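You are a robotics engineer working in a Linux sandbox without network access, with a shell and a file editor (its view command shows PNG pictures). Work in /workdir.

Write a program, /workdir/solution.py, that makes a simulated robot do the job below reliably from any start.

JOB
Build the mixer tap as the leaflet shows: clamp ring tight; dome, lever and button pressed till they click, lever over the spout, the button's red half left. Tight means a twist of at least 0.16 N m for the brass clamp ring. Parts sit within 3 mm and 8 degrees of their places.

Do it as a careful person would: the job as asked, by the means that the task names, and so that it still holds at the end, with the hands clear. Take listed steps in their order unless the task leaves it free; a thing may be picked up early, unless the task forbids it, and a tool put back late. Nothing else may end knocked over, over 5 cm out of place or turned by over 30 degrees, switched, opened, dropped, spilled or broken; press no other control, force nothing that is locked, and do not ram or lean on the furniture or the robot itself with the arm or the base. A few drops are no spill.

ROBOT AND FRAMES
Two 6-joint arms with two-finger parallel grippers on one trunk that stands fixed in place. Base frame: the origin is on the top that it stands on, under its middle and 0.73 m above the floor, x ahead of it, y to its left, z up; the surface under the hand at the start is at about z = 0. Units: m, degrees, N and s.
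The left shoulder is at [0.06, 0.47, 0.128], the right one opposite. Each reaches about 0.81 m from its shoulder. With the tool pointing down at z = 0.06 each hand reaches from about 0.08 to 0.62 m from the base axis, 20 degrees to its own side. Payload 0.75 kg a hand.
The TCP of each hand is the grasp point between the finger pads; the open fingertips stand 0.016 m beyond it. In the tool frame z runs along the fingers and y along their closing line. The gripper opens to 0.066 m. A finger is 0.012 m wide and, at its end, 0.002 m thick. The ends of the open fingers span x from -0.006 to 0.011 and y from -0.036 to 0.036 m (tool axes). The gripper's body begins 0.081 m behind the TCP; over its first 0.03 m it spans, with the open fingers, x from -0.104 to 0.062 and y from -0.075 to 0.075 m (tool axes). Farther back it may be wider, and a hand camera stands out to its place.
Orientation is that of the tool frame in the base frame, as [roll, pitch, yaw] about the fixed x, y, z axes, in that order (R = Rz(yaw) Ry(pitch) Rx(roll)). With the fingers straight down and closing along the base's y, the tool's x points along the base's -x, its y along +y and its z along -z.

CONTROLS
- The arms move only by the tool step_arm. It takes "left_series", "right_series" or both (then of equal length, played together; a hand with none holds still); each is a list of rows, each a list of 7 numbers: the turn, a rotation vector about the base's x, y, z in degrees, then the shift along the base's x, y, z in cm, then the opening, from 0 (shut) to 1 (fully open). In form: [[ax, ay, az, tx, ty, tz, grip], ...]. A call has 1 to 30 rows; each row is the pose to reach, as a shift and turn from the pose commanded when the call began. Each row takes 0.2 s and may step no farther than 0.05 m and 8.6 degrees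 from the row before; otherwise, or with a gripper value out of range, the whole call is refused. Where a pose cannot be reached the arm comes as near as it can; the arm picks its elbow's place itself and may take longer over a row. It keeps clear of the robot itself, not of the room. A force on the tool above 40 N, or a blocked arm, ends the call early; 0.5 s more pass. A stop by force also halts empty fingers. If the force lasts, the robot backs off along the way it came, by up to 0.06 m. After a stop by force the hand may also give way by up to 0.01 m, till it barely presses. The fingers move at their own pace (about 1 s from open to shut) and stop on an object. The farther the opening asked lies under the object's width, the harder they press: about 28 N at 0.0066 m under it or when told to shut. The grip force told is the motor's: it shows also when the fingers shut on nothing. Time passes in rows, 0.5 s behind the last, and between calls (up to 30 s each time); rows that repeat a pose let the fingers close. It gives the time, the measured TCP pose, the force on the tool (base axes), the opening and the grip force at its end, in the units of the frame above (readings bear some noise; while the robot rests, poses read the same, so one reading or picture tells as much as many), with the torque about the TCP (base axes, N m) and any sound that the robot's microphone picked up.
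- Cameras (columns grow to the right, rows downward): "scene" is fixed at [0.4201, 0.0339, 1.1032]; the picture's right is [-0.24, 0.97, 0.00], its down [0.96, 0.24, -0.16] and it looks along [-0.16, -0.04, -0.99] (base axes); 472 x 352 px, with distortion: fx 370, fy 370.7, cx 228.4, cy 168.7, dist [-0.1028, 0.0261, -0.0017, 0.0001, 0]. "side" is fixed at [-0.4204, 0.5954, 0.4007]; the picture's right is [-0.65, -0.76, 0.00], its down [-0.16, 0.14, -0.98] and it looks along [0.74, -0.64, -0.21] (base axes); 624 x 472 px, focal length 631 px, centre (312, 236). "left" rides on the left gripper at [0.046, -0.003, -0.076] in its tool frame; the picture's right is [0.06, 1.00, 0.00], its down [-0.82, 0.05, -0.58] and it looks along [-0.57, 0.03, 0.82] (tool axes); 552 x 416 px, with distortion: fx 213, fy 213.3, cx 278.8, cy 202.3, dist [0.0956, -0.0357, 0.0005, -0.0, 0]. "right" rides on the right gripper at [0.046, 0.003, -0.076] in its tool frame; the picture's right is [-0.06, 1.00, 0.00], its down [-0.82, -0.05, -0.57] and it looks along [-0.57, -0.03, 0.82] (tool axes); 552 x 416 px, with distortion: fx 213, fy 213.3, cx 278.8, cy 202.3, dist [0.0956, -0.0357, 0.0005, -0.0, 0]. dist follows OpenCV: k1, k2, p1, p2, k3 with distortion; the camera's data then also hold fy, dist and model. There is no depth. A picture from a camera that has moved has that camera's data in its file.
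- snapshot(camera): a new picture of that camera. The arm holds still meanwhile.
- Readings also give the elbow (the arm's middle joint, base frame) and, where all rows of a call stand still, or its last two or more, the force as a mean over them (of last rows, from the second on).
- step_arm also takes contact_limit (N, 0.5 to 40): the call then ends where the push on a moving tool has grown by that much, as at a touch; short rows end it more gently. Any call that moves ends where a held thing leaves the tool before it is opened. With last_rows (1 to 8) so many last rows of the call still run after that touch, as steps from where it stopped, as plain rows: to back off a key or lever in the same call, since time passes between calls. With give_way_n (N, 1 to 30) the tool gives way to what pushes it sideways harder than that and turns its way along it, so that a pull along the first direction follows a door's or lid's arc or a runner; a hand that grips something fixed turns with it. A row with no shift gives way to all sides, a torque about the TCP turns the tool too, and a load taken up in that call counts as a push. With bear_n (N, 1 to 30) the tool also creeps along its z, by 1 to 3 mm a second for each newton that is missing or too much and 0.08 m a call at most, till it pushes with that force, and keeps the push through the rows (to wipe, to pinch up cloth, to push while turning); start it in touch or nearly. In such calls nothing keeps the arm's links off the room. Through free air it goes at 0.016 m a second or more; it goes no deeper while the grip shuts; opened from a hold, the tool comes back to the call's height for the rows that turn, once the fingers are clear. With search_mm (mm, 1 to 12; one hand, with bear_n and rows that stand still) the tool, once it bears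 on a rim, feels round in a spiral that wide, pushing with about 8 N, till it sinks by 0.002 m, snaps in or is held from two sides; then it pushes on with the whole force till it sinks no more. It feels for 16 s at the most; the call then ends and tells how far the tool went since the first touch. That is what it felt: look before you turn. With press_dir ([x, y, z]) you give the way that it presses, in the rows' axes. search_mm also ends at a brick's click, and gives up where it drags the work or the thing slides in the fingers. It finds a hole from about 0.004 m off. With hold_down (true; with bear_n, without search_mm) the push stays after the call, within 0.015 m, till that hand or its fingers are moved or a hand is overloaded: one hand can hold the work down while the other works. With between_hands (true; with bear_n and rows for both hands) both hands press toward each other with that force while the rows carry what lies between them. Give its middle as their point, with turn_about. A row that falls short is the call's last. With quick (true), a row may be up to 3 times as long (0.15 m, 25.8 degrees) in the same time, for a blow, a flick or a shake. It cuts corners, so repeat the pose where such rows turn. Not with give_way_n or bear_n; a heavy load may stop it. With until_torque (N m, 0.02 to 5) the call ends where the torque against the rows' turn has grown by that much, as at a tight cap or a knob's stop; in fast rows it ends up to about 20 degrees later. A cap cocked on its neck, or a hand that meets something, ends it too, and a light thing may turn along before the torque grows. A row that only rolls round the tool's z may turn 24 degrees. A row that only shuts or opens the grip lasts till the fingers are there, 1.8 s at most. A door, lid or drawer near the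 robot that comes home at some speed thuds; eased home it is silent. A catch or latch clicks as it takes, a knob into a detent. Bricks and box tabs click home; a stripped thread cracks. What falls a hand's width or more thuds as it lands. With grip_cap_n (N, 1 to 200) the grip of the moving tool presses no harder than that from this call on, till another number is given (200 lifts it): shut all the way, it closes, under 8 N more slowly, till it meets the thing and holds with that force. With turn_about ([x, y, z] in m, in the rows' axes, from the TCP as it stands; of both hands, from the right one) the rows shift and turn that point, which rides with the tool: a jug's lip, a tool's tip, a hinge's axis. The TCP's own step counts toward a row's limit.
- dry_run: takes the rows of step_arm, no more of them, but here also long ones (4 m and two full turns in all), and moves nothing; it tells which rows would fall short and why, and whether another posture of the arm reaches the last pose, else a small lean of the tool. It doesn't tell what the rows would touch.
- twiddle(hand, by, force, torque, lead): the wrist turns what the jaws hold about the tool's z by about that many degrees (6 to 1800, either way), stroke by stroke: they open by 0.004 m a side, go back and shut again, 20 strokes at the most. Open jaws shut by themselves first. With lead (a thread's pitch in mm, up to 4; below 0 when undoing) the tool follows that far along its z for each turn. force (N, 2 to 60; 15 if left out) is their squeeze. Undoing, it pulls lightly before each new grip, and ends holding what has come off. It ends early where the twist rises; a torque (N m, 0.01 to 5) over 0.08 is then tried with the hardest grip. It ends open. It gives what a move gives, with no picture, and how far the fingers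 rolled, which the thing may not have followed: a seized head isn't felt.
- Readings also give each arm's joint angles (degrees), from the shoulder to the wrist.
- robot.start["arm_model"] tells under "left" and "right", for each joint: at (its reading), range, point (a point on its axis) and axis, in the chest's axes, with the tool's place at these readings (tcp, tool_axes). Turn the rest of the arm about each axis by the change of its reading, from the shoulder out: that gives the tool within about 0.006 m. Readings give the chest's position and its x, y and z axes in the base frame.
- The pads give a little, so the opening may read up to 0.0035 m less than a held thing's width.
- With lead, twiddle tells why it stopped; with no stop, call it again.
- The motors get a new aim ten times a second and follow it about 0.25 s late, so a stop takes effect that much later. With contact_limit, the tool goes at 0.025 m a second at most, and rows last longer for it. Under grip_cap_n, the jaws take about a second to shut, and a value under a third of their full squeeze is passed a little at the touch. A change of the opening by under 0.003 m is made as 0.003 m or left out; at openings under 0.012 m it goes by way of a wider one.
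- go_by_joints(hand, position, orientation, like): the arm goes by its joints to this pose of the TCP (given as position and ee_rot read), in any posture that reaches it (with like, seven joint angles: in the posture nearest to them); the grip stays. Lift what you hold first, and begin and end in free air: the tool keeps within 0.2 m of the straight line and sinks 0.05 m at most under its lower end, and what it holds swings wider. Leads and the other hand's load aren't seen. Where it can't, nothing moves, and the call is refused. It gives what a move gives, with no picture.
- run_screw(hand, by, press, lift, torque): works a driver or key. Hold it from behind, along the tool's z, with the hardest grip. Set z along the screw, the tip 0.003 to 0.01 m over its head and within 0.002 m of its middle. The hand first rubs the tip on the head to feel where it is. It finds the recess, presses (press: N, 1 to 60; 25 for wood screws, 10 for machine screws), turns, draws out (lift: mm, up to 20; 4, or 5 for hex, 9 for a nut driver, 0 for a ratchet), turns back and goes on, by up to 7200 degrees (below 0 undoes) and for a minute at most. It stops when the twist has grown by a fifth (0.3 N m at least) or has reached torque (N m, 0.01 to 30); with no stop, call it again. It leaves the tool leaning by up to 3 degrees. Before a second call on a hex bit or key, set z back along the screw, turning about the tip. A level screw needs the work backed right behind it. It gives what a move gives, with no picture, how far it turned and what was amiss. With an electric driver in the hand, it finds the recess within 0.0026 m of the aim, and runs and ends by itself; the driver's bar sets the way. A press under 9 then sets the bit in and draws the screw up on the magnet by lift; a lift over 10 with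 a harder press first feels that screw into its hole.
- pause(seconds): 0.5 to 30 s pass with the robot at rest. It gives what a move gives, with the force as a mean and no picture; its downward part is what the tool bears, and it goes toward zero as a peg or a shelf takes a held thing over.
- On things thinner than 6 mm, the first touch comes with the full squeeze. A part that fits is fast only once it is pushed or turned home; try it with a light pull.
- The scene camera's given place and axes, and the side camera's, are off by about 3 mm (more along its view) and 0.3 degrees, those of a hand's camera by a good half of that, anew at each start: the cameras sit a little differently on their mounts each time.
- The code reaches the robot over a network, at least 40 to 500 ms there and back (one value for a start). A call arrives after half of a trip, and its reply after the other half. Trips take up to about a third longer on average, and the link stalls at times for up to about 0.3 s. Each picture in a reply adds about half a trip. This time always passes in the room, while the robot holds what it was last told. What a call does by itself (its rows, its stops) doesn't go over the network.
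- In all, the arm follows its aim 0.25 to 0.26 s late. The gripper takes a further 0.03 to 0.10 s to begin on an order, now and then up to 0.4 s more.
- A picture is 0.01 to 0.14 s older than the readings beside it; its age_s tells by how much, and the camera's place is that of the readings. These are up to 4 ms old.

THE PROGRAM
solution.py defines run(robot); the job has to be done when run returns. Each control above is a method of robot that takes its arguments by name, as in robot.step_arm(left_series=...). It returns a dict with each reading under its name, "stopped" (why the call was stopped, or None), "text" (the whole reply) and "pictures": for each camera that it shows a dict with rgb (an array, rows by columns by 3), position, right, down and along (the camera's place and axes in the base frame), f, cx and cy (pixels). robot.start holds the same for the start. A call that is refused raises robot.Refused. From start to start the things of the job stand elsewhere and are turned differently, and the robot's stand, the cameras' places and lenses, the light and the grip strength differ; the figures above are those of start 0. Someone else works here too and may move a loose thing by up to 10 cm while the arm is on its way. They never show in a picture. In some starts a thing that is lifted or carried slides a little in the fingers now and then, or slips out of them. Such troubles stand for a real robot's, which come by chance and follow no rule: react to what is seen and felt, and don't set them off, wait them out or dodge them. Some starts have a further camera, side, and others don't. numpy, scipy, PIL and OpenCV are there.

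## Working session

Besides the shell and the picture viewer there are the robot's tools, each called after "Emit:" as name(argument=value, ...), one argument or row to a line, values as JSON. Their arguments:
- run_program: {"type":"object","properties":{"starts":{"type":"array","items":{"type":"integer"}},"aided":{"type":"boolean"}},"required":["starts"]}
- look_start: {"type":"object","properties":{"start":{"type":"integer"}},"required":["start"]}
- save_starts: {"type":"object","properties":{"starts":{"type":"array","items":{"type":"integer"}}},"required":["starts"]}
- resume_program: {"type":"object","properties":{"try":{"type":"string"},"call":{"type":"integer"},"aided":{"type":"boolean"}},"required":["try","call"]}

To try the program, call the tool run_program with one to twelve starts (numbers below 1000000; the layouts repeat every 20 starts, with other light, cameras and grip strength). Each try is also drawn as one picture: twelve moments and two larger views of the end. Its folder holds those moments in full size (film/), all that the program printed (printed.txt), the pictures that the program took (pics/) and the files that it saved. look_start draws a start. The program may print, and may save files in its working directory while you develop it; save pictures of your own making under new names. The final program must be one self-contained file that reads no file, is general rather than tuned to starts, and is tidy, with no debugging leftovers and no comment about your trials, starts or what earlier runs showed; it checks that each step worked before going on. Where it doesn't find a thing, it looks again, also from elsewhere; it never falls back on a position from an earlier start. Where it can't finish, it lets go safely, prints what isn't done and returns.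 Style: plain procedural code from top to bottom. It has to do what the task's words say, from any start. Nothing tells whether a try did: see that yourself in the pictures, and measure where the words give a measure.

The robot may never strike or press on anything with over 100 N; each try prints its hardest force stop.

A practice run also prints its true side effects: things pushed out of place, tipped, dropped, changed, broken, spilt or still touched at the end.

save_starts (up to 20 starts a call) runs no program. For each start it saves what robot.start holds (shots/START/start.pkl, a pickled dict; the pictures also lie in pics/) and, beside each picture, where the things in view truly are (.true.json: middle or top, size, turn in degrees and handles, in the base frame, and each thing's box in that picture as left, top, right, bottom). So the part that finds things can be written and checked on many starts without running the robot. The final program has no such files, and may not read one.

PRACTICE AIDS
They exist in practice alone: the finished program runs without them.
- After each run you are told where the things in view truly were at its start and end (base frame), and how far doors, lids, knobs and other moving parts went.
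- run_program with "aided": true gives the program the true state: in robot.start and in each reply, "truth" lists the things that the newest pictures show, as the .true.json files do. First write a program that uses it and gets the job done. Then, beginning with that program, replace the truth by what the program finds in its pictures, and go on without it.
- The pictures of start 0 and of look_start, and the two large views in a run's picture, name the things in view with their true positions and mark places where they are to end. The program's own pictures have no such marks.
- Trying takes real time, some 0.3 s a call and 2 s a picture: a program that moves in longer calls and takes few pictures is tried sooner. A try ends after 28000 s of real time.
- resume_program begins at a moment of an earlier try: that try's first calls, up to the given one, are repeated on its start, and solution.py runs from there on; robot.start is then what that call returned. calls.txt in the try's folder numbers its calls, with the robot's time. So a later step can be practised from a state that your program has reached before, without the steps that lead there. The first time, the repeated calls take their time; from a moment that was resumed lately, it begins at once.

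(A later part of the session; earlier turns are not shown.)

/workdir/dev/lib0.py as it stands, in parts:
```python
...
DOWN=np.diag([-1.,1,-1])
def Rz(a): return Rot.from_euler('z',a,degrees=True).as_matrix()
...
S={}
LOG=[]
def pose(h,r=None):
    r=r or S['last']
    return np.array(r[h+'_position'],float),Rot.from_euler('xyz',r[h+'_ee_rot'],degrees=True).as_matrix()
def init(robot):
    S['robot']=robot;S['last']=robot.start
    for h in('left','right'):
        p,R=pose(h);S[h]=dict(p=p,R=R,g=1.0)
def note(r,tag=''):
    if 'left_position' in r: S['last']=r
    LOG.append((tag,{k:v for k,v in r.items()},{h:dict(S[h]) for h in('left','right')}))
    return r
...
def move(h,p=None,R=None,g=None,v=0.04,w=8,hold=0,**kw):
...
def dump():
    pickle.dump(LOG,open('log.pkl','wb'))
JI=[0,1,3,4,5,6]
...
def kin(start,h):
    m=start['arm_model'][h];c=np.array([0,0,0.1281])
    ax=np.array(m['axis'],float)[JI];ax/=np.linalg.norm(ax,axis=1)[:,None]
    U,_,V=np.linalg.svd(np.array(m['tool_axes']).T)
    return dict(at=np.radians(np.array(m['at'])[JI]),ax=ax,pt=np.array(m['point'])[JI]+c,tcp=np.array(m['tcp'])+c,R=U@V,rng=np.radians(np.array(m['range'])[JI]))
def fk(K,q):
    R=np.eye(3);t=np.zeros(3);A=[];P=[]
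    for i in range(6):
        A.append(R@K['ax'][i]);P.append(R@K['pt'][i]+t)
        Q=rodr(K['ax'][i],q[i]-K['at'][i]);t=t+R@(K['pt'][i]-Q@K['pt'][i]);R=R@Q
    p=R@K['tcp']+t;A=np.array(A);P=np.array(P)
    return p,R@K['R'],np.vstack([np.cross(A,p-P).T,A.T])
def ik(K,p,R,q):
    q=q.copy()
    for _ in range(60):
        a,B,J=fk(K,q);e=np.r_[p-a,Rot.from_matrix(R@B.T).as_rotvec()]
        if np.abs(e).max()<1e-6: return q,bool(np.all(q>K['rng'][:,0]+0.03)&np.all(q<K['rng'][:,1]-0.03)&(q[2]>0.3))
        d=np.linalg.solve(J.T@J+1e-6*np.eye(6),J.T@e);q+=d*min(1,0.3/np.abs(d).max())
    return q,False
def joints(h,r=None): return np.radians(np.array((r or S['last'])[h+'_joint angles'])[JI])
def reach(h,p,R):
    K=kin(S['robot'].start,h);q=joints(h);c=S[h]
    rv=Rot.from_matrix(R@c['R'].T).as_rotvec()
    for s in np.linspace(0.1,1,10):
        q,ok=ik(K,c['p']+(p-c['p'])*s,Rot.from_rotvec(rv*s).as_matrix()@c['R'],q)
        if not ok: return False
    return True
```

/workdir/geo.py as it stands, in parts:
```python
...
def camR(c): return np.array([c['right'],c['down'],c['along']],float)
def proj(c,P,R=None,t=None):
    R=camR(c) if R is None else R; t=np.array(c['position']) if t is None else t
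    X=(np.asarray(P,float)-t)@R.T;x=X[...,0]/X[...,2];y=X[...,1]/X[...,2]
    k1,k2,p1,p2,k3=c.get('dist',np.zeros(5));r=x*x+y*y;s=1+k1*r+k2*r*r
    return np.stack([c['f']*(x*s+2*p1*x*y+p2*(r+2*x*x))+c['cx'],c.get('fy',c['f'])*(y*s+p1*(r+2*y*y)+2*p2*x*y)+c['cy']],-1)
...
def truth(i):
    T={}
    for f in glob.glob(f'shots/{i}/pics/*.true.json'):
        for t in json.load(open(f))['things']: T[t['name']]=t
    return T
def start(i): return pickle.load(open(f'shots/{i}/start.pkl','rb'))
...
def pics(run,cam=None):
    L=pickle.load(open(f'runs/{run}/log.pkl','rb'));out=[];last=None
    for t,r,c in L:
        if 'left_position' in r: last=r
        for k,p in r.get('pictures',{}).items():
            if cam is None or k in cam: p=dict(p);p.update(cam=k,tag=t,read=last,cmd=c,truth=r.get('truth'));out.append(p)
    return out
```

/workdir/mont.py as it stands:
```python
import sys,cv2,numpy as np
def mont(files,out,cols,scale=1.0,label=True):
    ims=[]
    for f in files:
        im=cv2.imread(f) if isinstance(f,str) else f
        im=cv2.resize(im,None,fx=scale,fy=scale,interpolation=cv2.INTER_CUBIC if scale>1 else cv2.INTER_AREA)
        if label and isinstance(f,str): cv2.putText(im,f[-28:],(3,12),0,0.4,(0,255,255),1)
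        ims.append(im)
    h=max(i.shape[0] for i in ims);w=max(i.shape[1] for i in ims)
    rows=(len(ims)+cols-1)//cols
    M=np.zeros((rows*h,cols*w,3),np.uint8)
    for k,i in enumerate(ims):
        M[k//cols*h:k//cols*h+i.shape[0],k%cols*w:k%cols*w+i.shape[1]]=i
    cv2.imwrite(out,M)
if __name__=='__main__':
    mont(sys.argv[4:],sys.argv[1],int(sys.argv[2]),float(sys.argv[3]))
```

View /workdir/v/a.png

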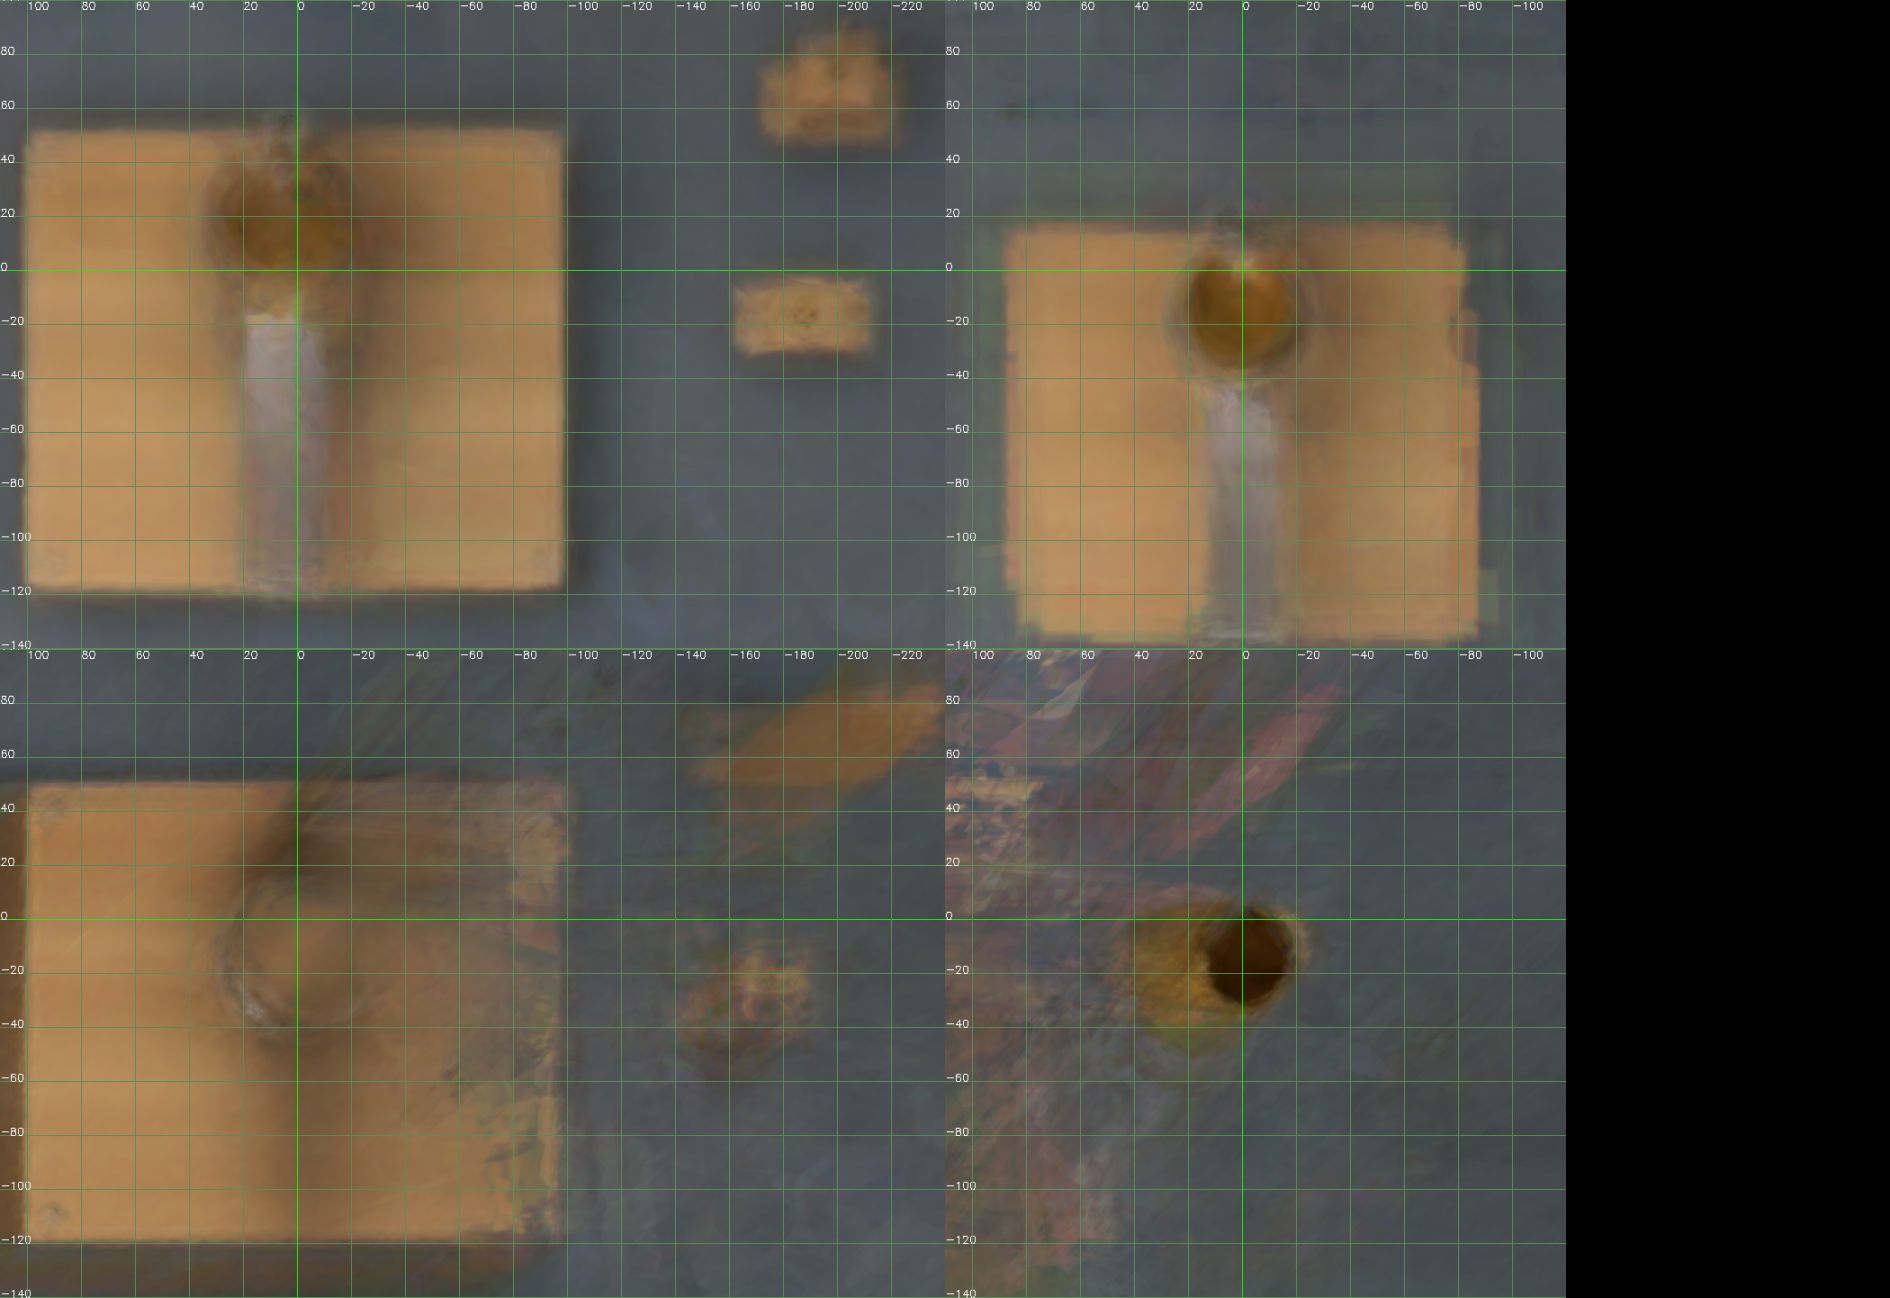

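```bash
cd /workdir; cat > fit0.py <<'E'
from geo import *
from scipy import ndimage as ndi
def line(a,b,n):
    a=np.array(a,float);b=np.array(b,float);s=(np.arange(n)+.5)/n
    return a+s[:,None]*(b-a),np.tile((b-a)/np.linalg.norm(b-a),(n,1))
def circ(c,r,n,a0=0,a1=360):
    a=np.radians(a0+(np.arange(n)+.5)/n*(a1-a0))
    return np.array(c)+r*np.c_[np.cos(a),np.sin(a),0*a],np.c_[-np.sin(a),np.cos(a),0*a]
D0=dict(x0=-.105,x1=.065,y=.1,zb=.018,zc=.11,ri=.018,ro=.0205,zs=.098,rs=.026,xt=.05,zt=.06,rt=.0075,rh=.0035,cx=0.,cy=0.)
def board(t,D=D0):
    x0,x1,y,z=D['x0'],D['x1'],D['y'],D['zb']
    E=[line([x0,-y,z*(t[1]>-y)],[x1,-y,z*(t[1]>-y)],50),line([x1,-y,z*(t[0]<x1)],[x1,y,z*(t[0]<x1)],60),line([x1,y,z*(t[1]<y)],[x0,y,z*(t[1]<y)],50),line([x0,y,z*(t[0]>x0)],[x0,-y,z*(t[0]>x0)],60)]
    return np.vstack([e[0] for e in E]),np.vstack([e[1] for e in E])
def profiles(img,uv,n,L,step=0.5):
    d=np.arange(-L,L+1e-6,step);t=np.c_[-n[:,1],n[:,0]];acc=0
    for o in(-1,0,1):
        q=(uv[:,None]+d[None,:,None]*n[:,None]+o*t[:,None]).astype(np.float32)
        acc=acc+cv2.remap(img,q[...,0],q[...,1],cv2.INTER_LINEAR,borderMode=cv2.BORDER_CONSTANT,borderValue=(np.nan,)*3)
    return d,acc/3
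def normals(c,P,T,R,t):
    uv=proj(c,P,R,t);d=proj(c,P+T*1e-4,R,t)-uv;d/=np.linalg.norm(d,axis=1)[:,None]
    X=(P-t)@R.T;ok=(X[:,2]>0.01)&(np.hypot(X[:,0],X[:,1])<1.65*X[:,2])
    uv[~ok]=-500
    return uv,np.c_[d[:,1],-d[:,0]]
def upd(R,t,x): return R@Rot.from_rotvec(x[3:]).as_matrix().T,t+x[:3]
def jac(c,P,n,R,t):
    uv=proj(c,P,R,t)
    return np.stack([((proj(c,P,*upd(R,t,e*1e-5))-uv)*n).sum(1)/1e-5 for e in np.eye(6)],1)
def peak(d,s):
    k=np.clip(s.argmax(1),1,len(d)-2);i=np.arange(len(s));a,b,c=s[i,k-1],s[i,k],s[i,k+1]
    return d[k]+np.clip(0.5*(a-c)/np.minimum(a-2*b+c,-1e-9),-1,1)*(d[1]-d[0]),b
def fit_board(c,tap):
    im=c['rgb'].astype(np.float32);R=camR(c);t=c['position']-tap
    sm=cv2.GaussianBlur(im,(0,0),1);ch=(sm[...,0]-sm[...,2])/(sm[...,0]+sm[...,2]+30)
    prior=np.diag(1/np.array([.01]*3+[.06]*3)**2);tot=np.zeros(6)
    for it,L in enumerate([40,8,4,3,3]):
        P,T=board(t);uv,n=normals(c,P,T,R,t);J=jac(c,P,n,R,t)
        d,a=profiles(ch,uv,n,L+4);d,b=profiles(im[...,0]*.6+im[...,1]*.4,uv,n,L+4)
        g=np.nan_to_num(ndi.gaussian_filter1d(b,1.5,1,order=1))
        good=(np.roll(a,-6,1)>0.13)&(np.roll(a,6,1)<-0.03)&(np.abs(d)<=L)
        s=np.maximum(g,0)*good
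        if it==0:
            s2=ndi.gaussian_filter1d(np.minimum(s,2),5,1)
            G=np.radians(np.stack(np.meshgrid(*[np.arange(-8,8.1,1)]*3),-1).reshape(-1,3))
            k=np.clip(np.round((np.nan_to_num(G@J[:,3:].T)-d[0])/0.5),0,len(d)-1).astype(int)
            x=np.r_[0,0,0,G[s2[np.arange(len(P)),k].sum(1).argmax()]]
        else:
            e,v=peak(d,s);ok=v>1;x=np.zeros(6);J=J[ok];e=e[ok]
            for sc in (L/2,L/3,L/5,L/7,L/7):
                w=1/(1+((e-J@x)/sc)**2)**2/0.5**2;H=J.T@(J*w[:,None])+prior
                x=np.linalg.solve(H,J.T@(w*e)-prior@tot)
        R,t=upd(R,t,x);tot+=x
    return R,t,tot,np.sqrt(np.diag(np.linalg.inv(H))),int((np.abs(e-J@x)<.7).sum()),np.median(np.abs(e-J@x)) if len(e) else 0,(np.nonzero(ok)[0],uv[ok]+n[ok]*e[:,None],n[ok])
def tapcirc(D=D0):
    x,y=D['cx'],D['cy']
    E=[circ([x,y,D['zc']],D['ri'],40,20,340),circ([x,y,D['zc']],D['ro'],40,20,340),circ([x,y,D['zs']],D['rs'],50),circ([D['xt'],y,D['zt']],D['rt'],16),circ([D['xt'],y,D['zt']],D['rh'],10)]
    return np.vstack([e[0] for e in E]),np.vstack([e[1] for e in E])
def draw(c,Ps,R,t,s=2,col=(0,255,0)):
    im=cv2.resize(c['rgb'][...,::-1],None,fx=s,fy=s,interpolation=cv2.INTER_CUBIC)
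    for q in proj(c,Ps,R,t):
        if np.abs(q).max()<2000: cv2.circle(im,tuple(np.round(((q+.5)*s-.5)*16).astype(int)),16,col,-1,cv2.LINE_AA,4)
    return im
if __name__=='__main__':
    np.set_printoptions(suppress=True,precision=1,linewidth=200)
    ims=[]
    for st in (0,4):
        tap=np.array(truth(st)['pop-up waste rod']['centre'])*[1,1,0]+[-.08,.2,0]
        for c in pics(f'003_start{st}',('left','right')):
            R,t,x,sd,n,res,_=fit_board(c,tap)
            if st==0: print(c['cam'][0],x[:3]*1000,np.degrees(x[3:]),'sd',sd[:3].max().round(4),n,round(res,2),np.array(c['read'][c['cam']+'_joint angles'])[[0,1,3,4,5,6]])
            ims.append(draw(c,np.vstack([board(t)[0],tapcirc()[0]]),R,t))
    mont([ims[i] for i in (3,9,26,37,45,66)],'v/a.png',2,0.8)
E
python3 fit0.py
```

```text
l [-0.5  0.6  2.5] [-1.3  0.3 -2.6] sd 0.0012 96 0.12 [58.1 40.1 46.3  5.5 94.9 58.1]
l [-0.9 -0.8  2.9] [-0.8  0.2 -2.6] sd 0.0017 123 0.1 [57.7 33.7 46.8  1.3 97.4 58. ]
l [-1.  -0.2  2.8] [-0.8  0.2 -2.5] sd 0.0016 119 0.12 [58.6 34.8 48.1 -3.3 93.3 58.2]
l [-0.4  1.1  1.4] [-1.2  0.6 -2.8] sd 0.0018 129 0.17 [ 57.   46.   25.   -5.1 113.7  25. ]
l [-0.8 -0.8  1.9] [-0.9  0.2 -2.6] sd 0.0013 102 0.07 [57.  45.1 33.8 -4.6 96.1 -3.9]
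l [-0.8 -0.9  0.4] [-1.4  0.2 -2.7] sd 0.0014 104 0.1 [ 56.6  45.5  29.6   2.8 101.9 -33. ]
l [-1.  -1.3  1.3] [-1.3 -0.  -2.5] sd 0.0019 117 0.12 [ 54.7  32.6  53.6   2.   88.6 -35.5]
l [-1.3 -2.   0.8] [-1.3  0.7 -2.7] sd 0.0014 132 0.2 [ 61.2  47.3  30.3  -1.5 104.9 -59.1]
l [-5.5 -0.8  0.8] [-1.9 -0.1 -2.5] sd 0.001 147 0.22 [ 56.2  45.9  31.5   3.7 108.6 -92.5]
l [-6.1 -2.5  1.3] [-1.1  0.2 -2.6] sd 0.0008 167 0.17 [  59.3   37.8   48.1   -5.2   95.5 -121. ]
l [-4.9 -1.   2. ] [-1.8  0.1 -2.4] sd 0.0013 118 0.13 [  56.1   37.9   43.4    7.3  102.4 -122.8]
l [-4.6 -1.4  0.6] [-1.6  0.  -2.6] sd 0.0009 161 0.18 [ 56.8  39.8  40.    0.4 101.5 -78.1]
l [-0.8 -2.3  0.7] [-1.1  0.2 -2.7] sd 0.0014 101 0.17 [ 59.8  47.1  27.4   0.5 103.9 -30.6]
l [0.3 0.5 1.4] [-1.3  0.8 -2.7] sd 0.0012 123 0.15 [ 60.2  46.6  30.9  -5.7 109.   13.5]
l [-0.6  0.3  2.8] [-0.8  0.2 -2.5] sd 0.0015 112 0.14 [58.3 33.5 53.3 -3.5 85.9 58.3]
l [-3.   2.9  2.7] [-1.1 -0.2 -2.8] sd 0.0014 133 0.11 [60.3 35.3 43.6  0.8 94.1 90.1]
l [ 1.9 -4.7 -0.5] [ 0.6  1.5 -2.5] sd 0.0043 111 0.14 [ 61.   43.   22.3  -9.  114.4 117. ]
l [ 1.  -2.5  0.6] [ 0.1  1.2 -2.3] sd 0.0022 114 0.15 [ 57.5  42.5  38.6  -4.7 100.  101.9]
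l [-0.8  0.9  2.2] [-1.3  0.1 -2.6] sd 0.0015 113 0.12 [57.5 39.9 41.8  6.6 98.2 58.6]
l [-1.3  1.2  2.4] [-1.2 -0.  -2.6] sd 0.002 124 0.16 [55.4 33.6 47.   4.5 95.8 56.4]
r [-3.6  4.6 -0.2] [ 1.7 -1.3 -1.9] sd 0.0035 107 0.1 [ 56.7  42.8  24.1  -4.6 110.1  54.6]
r [-3.9  0.9  0.7] [ 2.7 -1.2 -1.6] sd 0.0014 106 0.13 [58.7 38.8 45.6 -5.5 93.3 58. ]
r [-3.8  2.6  0.4] [ 2.2 -1.1 -1.9] sd 0.0021 126 0.06 [ 60.   39.6  28.8  -3.2 107.1  58.9]
r [-4.7  4.8 -1.5] [ 1.4 -1.3 -2.3] sd 0.0017 129 0.13 [ 54.6  43.2  32.7   5.4 108.9  26.3]
r [-7.4  6.1 -0.1] [ 1.3 -1.4 -2.3] sd 0.0027 125 0.21 [55.2 33.4 47.6  8.1 94.9 -3.2]
r [-6.   6.  -1.3] [ 1.8 -1.  -1.9] sd 0.0026 88 0.21 [ 58.4  49.1  16.3  -1.9 109.1 -32.4]
r [-8.5  4.7 -0.3] [ 1.3 -1.6 -2.4] sd 0.0011 81 0.03 [ 57.1  44.3  41.7   6.9  94.  -31.9]
r [-3.3  5.7 -0.7] [ 1.1 -0.5 -2.1] sd 0.0024 108 0.05 [ 56.5  31.4  60.4   4.3  87.8 -63.9]
r [-8.9  3.4  0.4] [ 1.3 -1.5 -2.2] sd 0.001 130 0.16 [ 53.6  36.8  45.9   6.5  95.  -95.8]
r [-10.2   4.5   2.4] [ 1.3 -1.9 -1.8] sd 0.0009 149 0.04 [  58.4   34.9   49.3    0.1   91.6 -121.3]
r [-10.1   2.9   2.2] [ 1.5 -1.9 -2. ] sd 0.0011 123 0.22 [  56.3   38.6   40.9    0.3   99.4 -123.4]
r [-7.8  3.9 -0.1] [ 1.5 -1.4 -2.1] sd 0.0011 142 0.2 [ 57.   39.7  40.1   3.9 101.  -77.4]
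r [-8.1  6.4 -0.4] [ 1.  -1.5 -2.2] sd 0.0017 101 0.21 [ 56.3  54.   17.5   7.2 111.9 -31.2]
r [-5.8  4.5  0. ] [ 1.6 -1.3 -2.1] sd 0.0011 108 0.03 [54.2 44.  37.4  5.3 92.8  9.8]
r [-4.   4.3 -0.1] [ 1.6 -1.5 -1.9] sd 0.0015 113 0.11 [ 56.3  41.4  41.2  -3.  100.   55.6]
r [-3.3  4.5  0.8] [ 1.6 -1.1 -2.1] sd 0.0012 121 0.1 [ 60.5  47.4  30.1   0.6 104.2  90.7]
r [-0.3  6.4  0.1] [ 0.6 -0.7 -2.4] sd 0.002 116 0.15 [ 55.9  38.4  45.    5.3 100.6 116.7]
r [-0.9  6.2  0.8] [ 1.2 -0.8 -2. ] sd 0.0023 112 0.15 [ 58.8  38.5  42.   -6.9 100.4 102.5]
r [-4.1  2.5 -0.2] [ 2.1 -1.3 -2. ] sd 0.0016 105 0.07 [57.2 34.  52.   1.2 91.9 57.2]
r [-6.1  1.5  0.8] [ 2.3 -1.3 -2. ] sd 0.002 119 0.11 [59.8 41.1 32.4  2.2 99.2 60.6]
```

View /workdir/v/a.png

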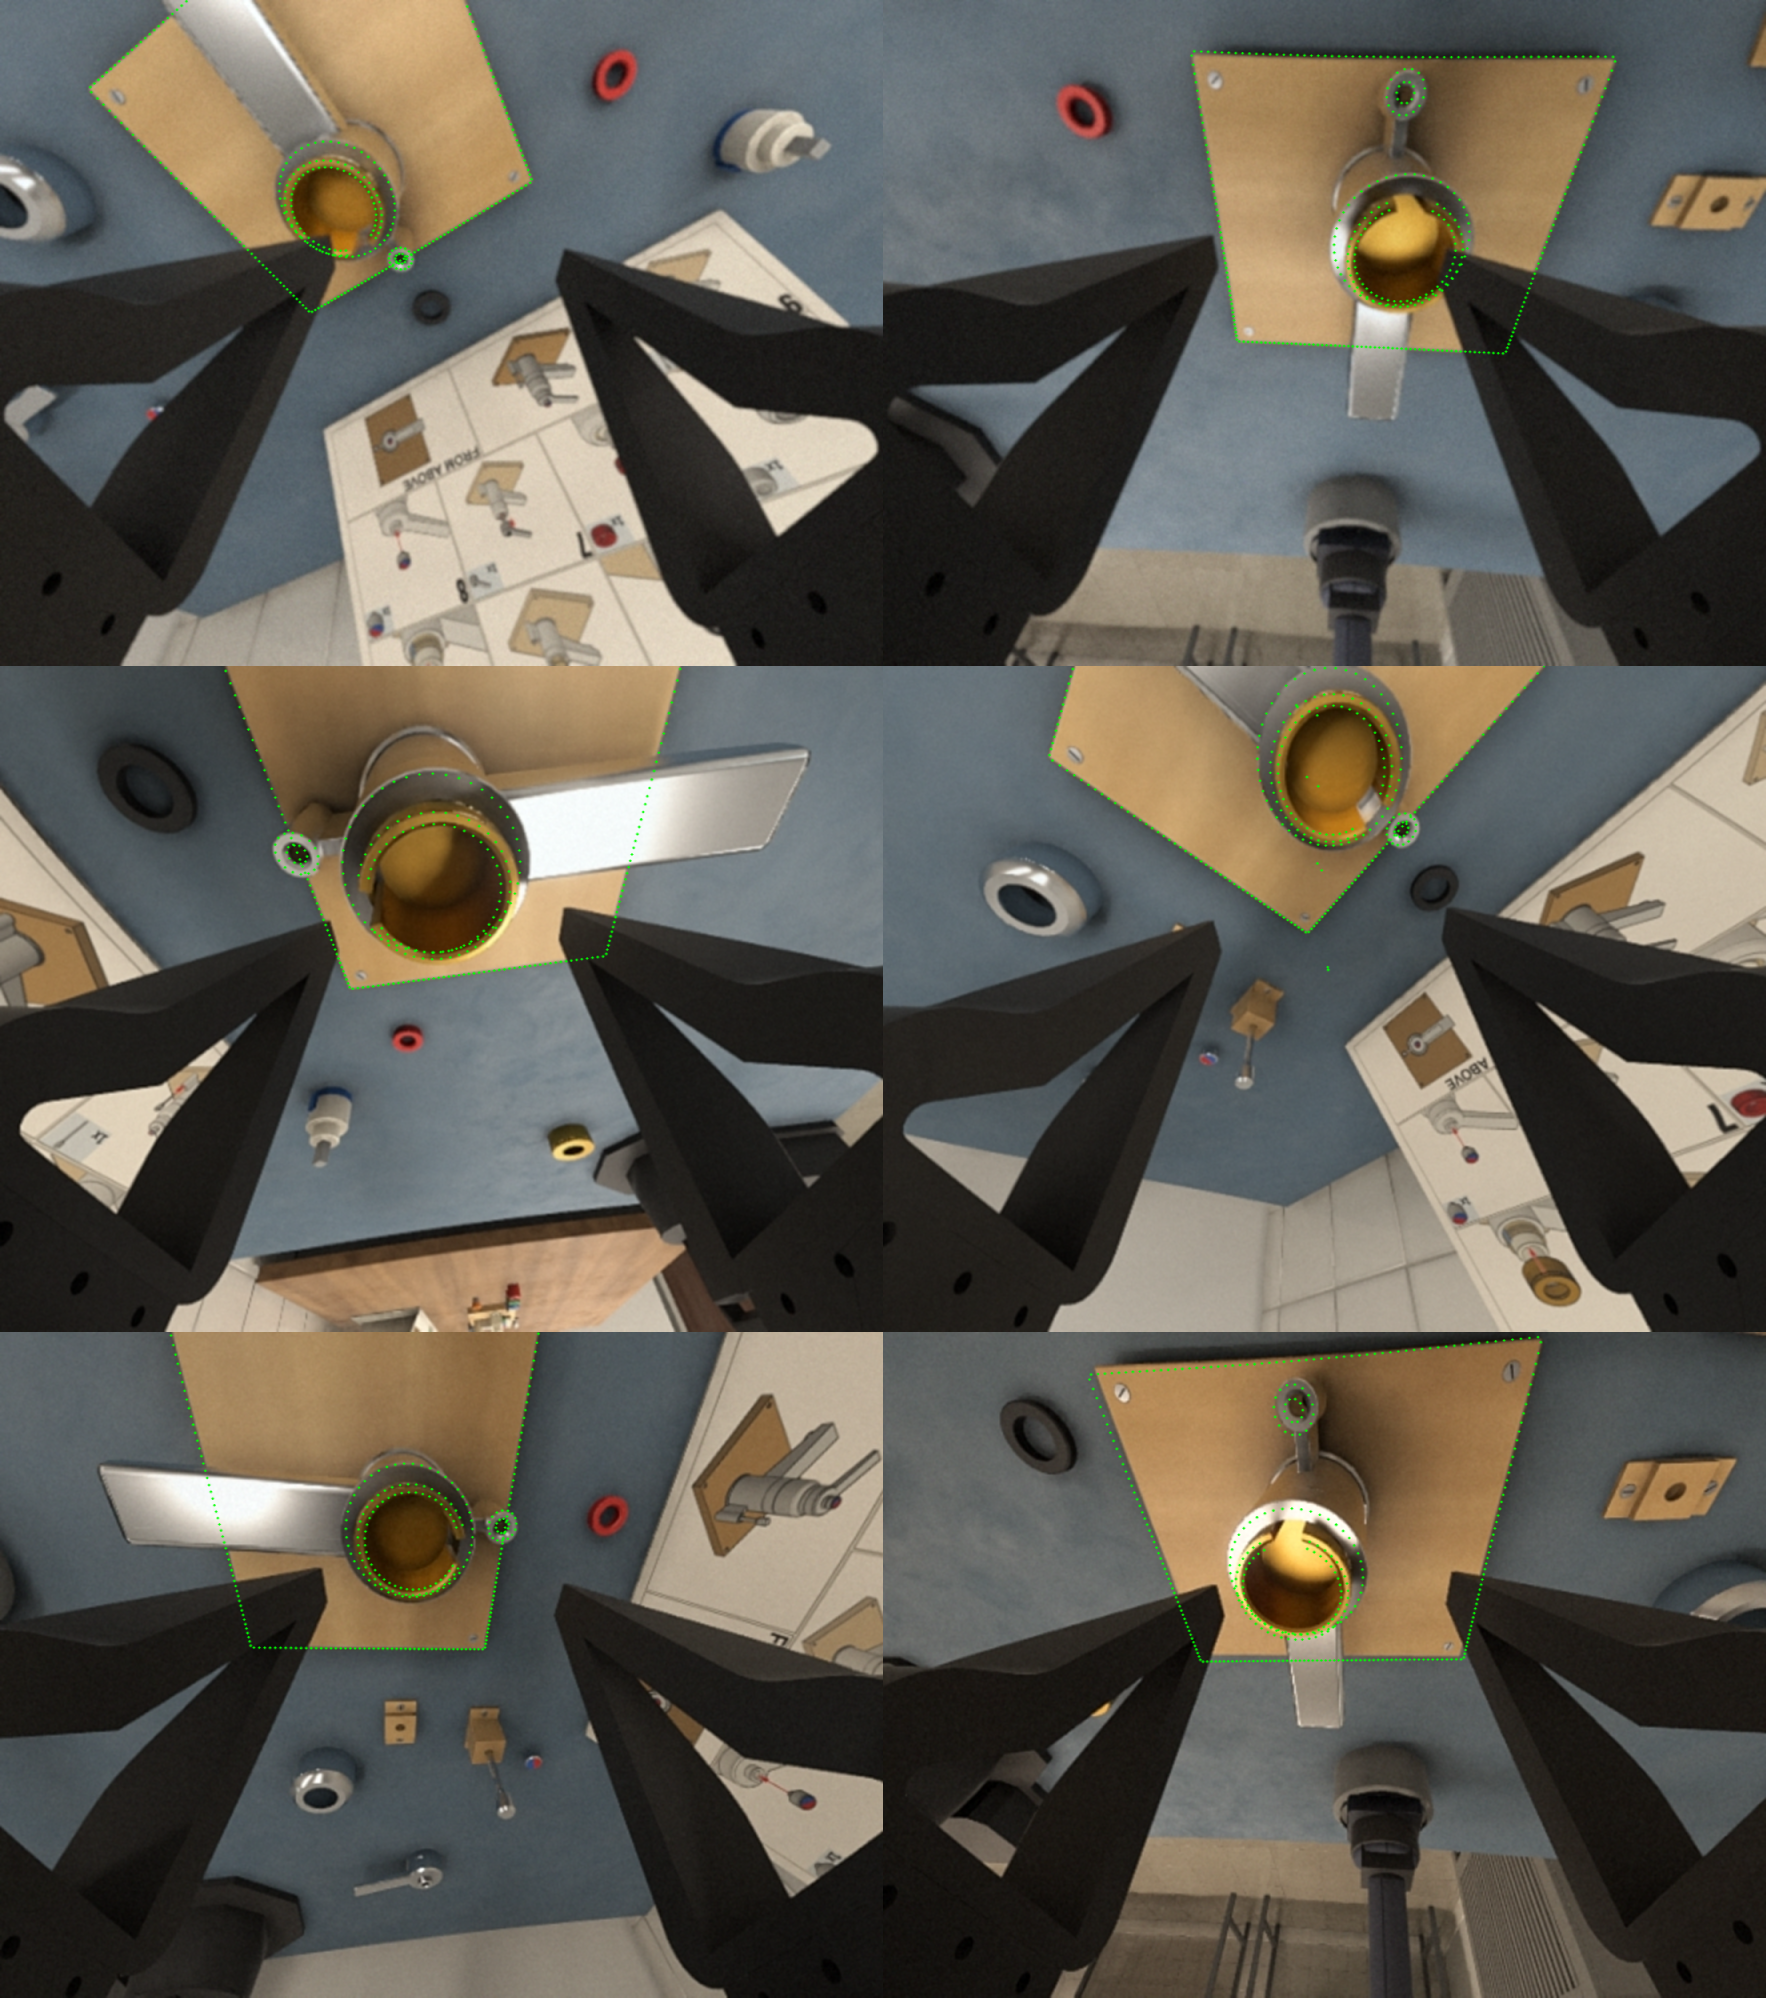

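```bash
cd /workdir; sed -i 's/(np.roll(a,6,1)<-0.03)/(np.roll(a,6,1)<0.03)\&(np.roll(b,5,1)>28)/' fit0.py; cat > ba0.py <<'E'
from fit0 import *
import sys
sys.path.insert(0,'dev')
from lib0 import kin,fk,ik,JI,pose
from scipy.optimize import least_squares
np.set_printoptions(suppress=True,precision=2,linewidth=200)
def screws(c,R,t):
    out=[]
    im=c['rgb'].astype(np.float32)
    for k,(x,y) in enumerate([(-.095,-.09),(-.095,.09),(.055,-.09),(.055,.09)]):
        cen=np.array([x,y,.0185])
        if (R@(cen-t))[2]<0.05: continue
        for it in range(3):
            g=np.arange(-28,29)*.00025;X,Y=np.meshgrid(g,g);uv=proj(c,cen+np.stack([X,Y,0*X],-1),R,t).astype(np.float32)
            if uv.min()<1 or uv[...,0].max()>550 or uv[...,1].max()>414: break
            p=cv2.remap(im,uv[...,0],uv[...,1],cv2.INTER_LINEAR);ch=p[...,0]-p[...,2];r=np.hypot(X,Y)
            bg=ch[(r>.0058)&(r<.007)]
            if bg.min()<0.75*bg.max() or bg.mean()<40: break
            w=np.maximum(bg.mean()*.85-ch,0)*(r<.006)
            if w.sum()<500: break
            cen=cen+[(w*X).sum()/w.sum(),(w*Y).sum()/w.sum(),0]
        else: out.append((k,proj(c,cen,R,t)))
    return out
V=[]
for run in sys.argv[1:]:
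    st=int(run.split('start')[1]);s=start(st)
    tap=np.array(truth(st)['pop-up waste rod']['centre'])*[1,1,0]+[-.08,.2,0]
    for c in pics(run,('left','right')):
        R,t,x,sd,n,res,(idx,uv,nn)=fit_board(c,tap);h=c['cam']
        K=kin(s,h);p,Rt=pose(h,c['read'])
        V.append(dict(c=c,R=R,t=t,idx=idx,uv=uv,n=nn,h=h,st=st,K=K,tap=tap,p=p,Rt=Rt,sc=screws(c,R,t),qr=np.radians(np.array(c['read'][h+'_joint angles'])[JI])))
pickle.dump(V,open('V.pkl','wb'))
for st in sorted({v['st'] for v in V}):
  for h in('left','right'):
    W=[v for v in V if v['st']==st and v['h']==h]
    m=np.array([v['Rt'].T@(v['c']['position']-v['p']) for v in W]);print('mount',m.mean(0)*1000,m.std(0)*1000)
    M=Rot.from_matrix([camR(v['c'])@v['Rt'] for v in W]);print(M.mean().as_matrix().round(4).tolist(),(M*M.mean().inv()).as_rotvec(degrees=True).std(0))
    print('ik-q',np.degrees([ik(v['K'],v['p'],v['Rt'],v['qr'])[0]-v['qr'] for v in W]).std(0),[len(v['sc']) for v in W])
print({(start(i)['pictures']['left']['cx'],start(i)['pictures']['left']['fy'],tuple(start(i)['pictures']['left']['dist'].tolist())) for i in range(4)})
E
python3 ba0.py 003_start0 003_start4
cat > ba1.py <<'E'
from fit0 import *
import sys
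sys.path.insert(0,'dev')
from lib0 import kin,fk,ik,JI,pose
from scipy.optimize import least_squares
np.set_printoptions(suppress=True,precision=2,linewidth=200)
V=pickle.load(open('V.pkl','rb'))
SC=np.array([(-.095,-.09,.0185),(-.095,.09,.0185),(.055,-.09,.0185),(.055,.09,.0185)])
for st in sorted({v['st'] for v in V}):
  for h in('left','right'):
    W=[v for v in V if v['st']==st and v['h']==h]
    for v in W: v['f0']=fk(v['K'],v['qr'])
    def cam(v,x):
        p0,R0,_=v['f0'];p1,R1,_=fk(v['K'],v['qr']+np.radians(x[:6]));Q=R1@R0.T
        Q2=R1@Rot.from_rotvec(x[9:12],degrees=True).as_matrix()@R0.T
        return camR(v['c'])@Q2.T,p1+Q@(v['c']['position']-p0)+R1@x[6:9]/1000-v['tap']
    def res(x,sep=False):
        o=[]
        D=dict(D0);D['x0']+=x[12]/1000
        for v in W:
            R,t=cam(v,x);e=((proj(v['c'],board(v['t'],D)[0][v['idx']],R,t)+x[14:16]-v['uv'])*v['n']).sum(1)+x[13]
            o.append(np.r_[e,np.ravel([3*(proj(v['c'],SC[k],R,t)+x[14:16]-uv) for k,uv in v['sc']])])
        return o if sep else np.concatenate(o+[x[6:9]/1.5*.5,x[9:12]/.2*.5])
    r=least_squares(res,np.zeros(16),loss='soft_l1',f_scale=.3);x=r.x
    print(st,h,'dq',x[:6],'mount',x[6:9],x[9:12],'rest',x[12:]);print(np.array([np.median(np.abs(e)) for e in res(x,True)]))
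E
python3 ba1.py
```

```text
mount [ 46.95  -2.42 -75.85] [0.15 0.15 0.2 ]
[[0.0615, 0.9981, -0.0004], [-0.8167, 0.0501, -0.5749], [-0.5738, 0.0357, 0.8182]] [0.06 0.06 0.04]
ik-q [0.03 0.11 0.21 0.04 0.13 0.05] [0, 1, 2, 2, 2, 1, 1, 2, 2, 3, 1, 3, 1, 3, 2, 3, 2, 2, 0, 0]
mount [ 47.59   3.41 -76.3 ] [0.18 0.2  0.33]
[[-0.058, 0.9983, -0.0003], [-0.8167, -0.0476, -0.5751], [-0.5742, -0.0331, 0.8181]] [0.07 0.04 0.03]
ik-q [0.04 0.1  0.2  0.04 0.12 0.05] [2, 2, 2, 3, 3, 2, 1, 1, 3, 3, 4, 3, 1, 1, 2, 3, 2, 2, 1, 2]
mount [ 46.94  -2.52 -75.87] [0.19 0.17 0.16]
[[0.0607, 0.9982, 0.0003], [-0.8168, 0.0498, -0.5748], [-0.5738, 0.0347, 0.8183]] [0.05 0.04 0.06]
ik-q [0.03 0.06 0.08 0.04 0.07 0.05] [2, 2, 2, 2, 3, 1, 1, 2, 3, 2, 3, 2, 3, 3, 1, 3, 3, 2, 1, 1]
mount [ 47.67   3.46 -76.32] [0.15 0.16 0.18]
[[-0.0588, 0.9983, -0.0], [-0.8167, -0.0481, -0.5751], [-0.5741, -0.0338, 0.8181]] [0.04 0.04 0.03]
ik-q [0.02 0.08 0.17 0.04 0.1  0.05] [1, 0, 2, 3, 1, 2, 3, 3, 3, 3, 3, 2, 2, 3, 2, 0]
{(278.8, 213.3, (0.0956, -0.0357, 0.0005, -0.0, 0.0))}
0 left dq [ 0.07  0.31 -0.84  0.91  0.19 -2.56] mount [-1.8  -0.59 -1.12] [ 0.07 -0.02 -0.05] rest [-0.05  0.03 -0.61  0.23]
[0.2  0.27 0.26 0.12 0.14 0.13 0.22 0.11 0.2  0.18 0.1  0.21 0.11 0.19 0.19 0.19 0.27 0.11 0.14 0.2 ]
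0 right dq [ 0.66 -0.31  0.33 -0.16 -1.62  2.54] mount [-0.22 -0.67 -0.09] [ 0.01 -0.25 -0.01] rest [-0.2   0.22 -0.2   0.49]
[0.35 0.28 0.27 0.27 0.46 0.09 0.43 0.19 0.33 0.14 0.29 0.2  0.33 0.51 0.41 0.25 0.21 0.38 0.21 0.2 ]
4 left dq [ 0.61  0.25 -0.54 -2.21  1.11  2.03] mount [-2.89  0.93  1.87] [0.16 0.05 0.01] rest [-0.01  0.15 -0.55 -0.6 ]
[0.24 0.2  0.15 0.07 0.18 0.31 0.28 0.14 0.25 0.1  0.2  0.2  0.11 0.23 0.13 0.2  0.17 0.52 0.19 0.13]
4 right dq [ 0.01 -0.36 -0.11 -0.07  0.46 -1.  ] mount [-1.97 -1.86  0.1 ] [0.1  0.12 0.05] rest [-0.18  0.2  -0.32  0.17]
[0.16 0.19 0.13 0.3  0.27 0.18 0.16 0.22 0.22 0.19 0.22 0.14 0.14 0.12 0.1  0.25]
```

```bash
cd /workdir; cat > fr.py <<'E'
from geo import *
import sys
sys.path.insert(0,'dev')
from lib0 import kin,fk,ik,JI,pose
np.set_printoptions(suppress=True,precision=2,linewidth=220,sign=' ',floatmode='fixed')
run=sys.argv[1];h=sys.argv[2];st=int(run.split('start')[1]);s=start(st%20);K=kin(s,h)
L=pickle.load(open(f'runs/{run}/log.pkl','rb'));prev=None;qp=None
for t,r,c in L:
    if t.startswith('snap') or 'left_position' not in r: continue
    q=np.radians(np.array(r[h+'_joint angles'])[JI]);p,R=pose(h,r)
    qc=ik(K,c[h]['p'],c[h]['R'],q)[0]
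    if prev is not None and (np.abs(qc-prev).max()>1e-4 or len(sys.argv)>3):
        J=fk(K,q)[2];tau=J.T@np.r_[r[h+'_contact_force'],r[h+'_torque']]
        print('dqc',np.degrees(qc-prev).round(1),'err',np.degrees(q-qc),'tau',tau,'dp',((p-c[h]['p'])*1000).round(1))
    prev=qc
E
python3 fr.py 003_start4 left
```

```text
dqc [-34.00 -26.50  24.80   0.00   0.80 -33.80] err [-0.06  0.55 -0.42  0.19 -0.08 -0.02] tau [-0.07 -0.00 -0.68 -0.07 -0.52  0.02] dp [ 2.70 -1.20 -0.20]
dqc [ 35.20  29.60 -21.30   0.00  -8.30  35.20] err [ 0.16 -0.51  1.04 -0.03  0.14 -0.10] tau [ 0.12  0.61  1.29  0.04  0.73  0.02] dp [-4.10  2.70 -2.00]
dqc [  6.00  28.20 -34.80   3.30  14.80   7.00] err [ 0.28 -0.83  1.85 -0.07 -1.29  0.10] tau [ 0.20  0.92  1.79 -0.02  1.26  0.04] dp [-2.70  0.00 -2.50]
dqc [ 4.60  2.30 -5.50 -6.90  1.60  2.70] err [ 0.28 -0.81  1.87  0.29 -1.05 -0.12] tau [ 0.02  0.31  1.27  0.12  1.18 -0.00] dp [-3.80 -0.10 -2.30]
dqc [ -6.80 -17.90  27.60   9.90 -12.70  -5.60] err [ 0.05  1.35 -0.64 -0.31  0.30  0.39] tau [ 0.21 -0.36 -1.51  0.16 -1.05  0.03] dp [ 2.00 -1.50 -8.00]
dqc [  6.40   2.50  -3.70 -11.10   4.70 -24.20] err [-0.36 -0.60  1.10  0.58 -0.62 -0.06] tau [ 0.00  0.60  1.28  0.09  0.73 -0.01] dp [-0.10  2.30 -1.00]
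dqc [ -4.50   1.90  -2.00   0.60  -5.30 -34.50] err [-0.41 -0.49  0.91  0.84  0.41 -0.09] tau [-0.15  0.29  1.25 -0.06  1.04  0.01] dp [-2.30  4.40 -0.80]
dqc [  8.10  -2.70   4.80  -3.60  -5.90 -21.60] err [-0.60  1.24  0.30  1.44  0.22 -0.52] tau [ 0.11 -0.48 -1.56 -0.03 -1.02  0.01] dp [  0.00   1.20 -12.70]
dqc [ -6.50   1.70   2.10   4.90 -10.20  -6.60] err [-0.53  0.24 -0.84  0.78  1.17 -0.50] tau [-0.32 -0.41 -0.27 -0.15  0.04  0.07] dp [ 1.10  2.10  1.50]
dqc [  0.70   3.10 -16.90   5.30  24.90 -28.80] err [-0.29  0.78 -1.03  0.92  1.78  0.52] tau [ 0.22  0.88  1.53 -0.03  0.94  0.03] dp [-1.60  2.10 -0.70]
dqc [  0.40  -2.40   7.40  -4.80 -10.20 -30.30] err [-0.27  2.56 -2.45  0.81  2.70 -0.01] tau [-0.04 -0.41 -1.57  0.05 -1.22 -0.00] dp [ 0.10 -0.60 -9.70]
dqc [  2.90  13.40 -25.90   7.50  20.80 -25.00] err [-0.15  2.44 -4.13  0.14  3.47  0.59] tau [ 0.16  0.77  1.27  0.01  1.12  0.02] dp [ 0.80  1.70 -1.00]
dqc [ -5.50 -25.10  51.40  -6.10 -40.30  -7.00] err [ 0.02  2.08 -2.03  0.40  3.08  0.06] tau [-0.03  0.17 -0.86 -0.00 -0.66 -0.02] dp [-1.80  0.00 -6.80]
dqc [-1.40  2.10 -2.30  6.90  6.40 42.10] err [-0.21  0.37 -0.63  0.58  2.07 -0.45] tau [ 0.05  0.11  1.06 -0.09  0.70 -0.03] dp [-3.00  3.40  0.10]
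dqc [  6.00   3.70 -19.80 -13.20  16.20  51.30] err [-0.14  0.25 -0.17  1.07  0.60 -0.13] tau [ 0.09  0.81  1.51  0.17  0.83 -0.03] dp [-2.80 -0.00 -2.20]
dqc [  1.70  17.80 -15.70   6.20   8.70  47.60] err [-0.15 -1.20  2.74  0.40 -1.20 -0.28] tau [-0.10  1.02  1.44 -0.12  0.80  0.01] dp [-1.70  4.50 -3.10]
dqc [-4.10 -9.20  9.00  4.20 -4.90 41.40] err [ 0.11  1.28  0.10 -0.33  0.08 -0.25] tau [ 0.14 -0.64 -1.80  0.04 -1.28 -0.03] dp [  0.60  -0.60 -11.30]
dqc [  3.20  12.30 -19.10  -6.30  10.80  31.60] err [-0.02 -0.40  0.80 -0.46 -0.01 -0.39] tau [ 0.45  1.39  1.64  0.27  1.00  0.01] dp [ 0.00  2.50  0.10]
dqc [ -2.70 -15.20  18.90  10.60 -11.00  29.90] err [ 0.57  1.65 -0.97 -1.16  1.08  0.26] tau [-0.15 -0.51 -1.65  0.01 -1.22 -0.02] dp [ 0.30 -1.20 -9.60]
dqc [ -4.90  -9.50  30.30  -1.80 -27.90 -23.20] err [ 0.46  0.92  0.11 -0.83  0.45  0.92] tau [ 0.12 -0.13 -1.37  0.12 -0.90  0.02] dp [-1.90  1.10 -8.40]
dqc [  4.80  21.10 -36.10  -3.90  26.20 -38.10] err [-0.16 -0.62  1.74  0.12 -1.09  0.20] tau [ 0.11  0.81  1.43  0.06  0.92  0.02] dp [-0.70  1.90 -3.20]
dqc [-4.70 -6.60  6.90  5.30 -1.20 -4.40] err [ 0.04  1.24  0.18 -0.34 -0.27  0.15] tau [-0.18 -0.18 -1.45 -0.04 -1.25  0.01] dp [  1.60  -0.40 -11.80]
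dqc [ -3.80 -21.30  19.30  -7.10  -1.60  -4.40] err [ 0.46  1.07 -0.63  0.17  0.03  0.70] tau [ 0.09 -0.30 -1.39  0.11 -0.99  0.01] dp [-0.40 -5.40 -4.10]
dqc [-35.20 -29.80  25.40  -0.00   4.40 -35.20] err [-0.46  0.15 -0.22  0.39 -0.18 -0.12] tau [ 0.08 -0.16 -0.89  0.06 -0.53 -0.00] dp [ 1.50  0.30 -0.10]
```

```bash
cd /workdir; cat > dev/e3.py <<'E'
def run(robot):
    init(robot)
    for h in('left','right'): S[h]['R']=DOWN.copy()
    rng=np.random.default_rng(1)
    move('right',[0.3,-0.4,0.28],DOWN);move('left',[0.3,0.4,0.28],DOWN)
    for h,s in(('left',1),('right',-1)):
        K=kin(robot.start,h)
        move(h,[0.27,s*0.05,0.17],DOWN,hold=2)
        q0=ik(K,S[h]['p'],S[h]['R'],joints(h))[0]
        for j in range(6):
            for a in [1.5,1.2,0.9,0.6,0.3,0,-.3,-.6,-.9,-1.2,-1.5,-1.2,-.9,-.6,-.3,0]:
                q=q0.copy();q[j]+=np.radians(a);p,R,_=fk(K,q);move(h,p,R);LOG[-1]=(f'stair {h} {j}',)+LOG[-1][1:]
            note(robot.pause(seconds=2),f'stair {h} {j}')
        for k in range(30):
            p=np.array([rng.uniform(.15,.4),s*rng.uniform(0.0,.35),rng.uniform(.16,.28)]);R=Rz(s*rng.uniform(-150,60))@DOWN
            if reach(h,p,R) and np.hypot(p[0]-.06,p[1]-s*.47)>.2: move(h,p,R,hold=1);LOG[-1]=(f'big {h}',)+LOG[-1][1:]
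        move(h,[0.3,s*0.4,0.28],DOWN)
    dump()
E
cat dev/lib0.py dev/e3.py > solution.py
```

```text
(no output)
```

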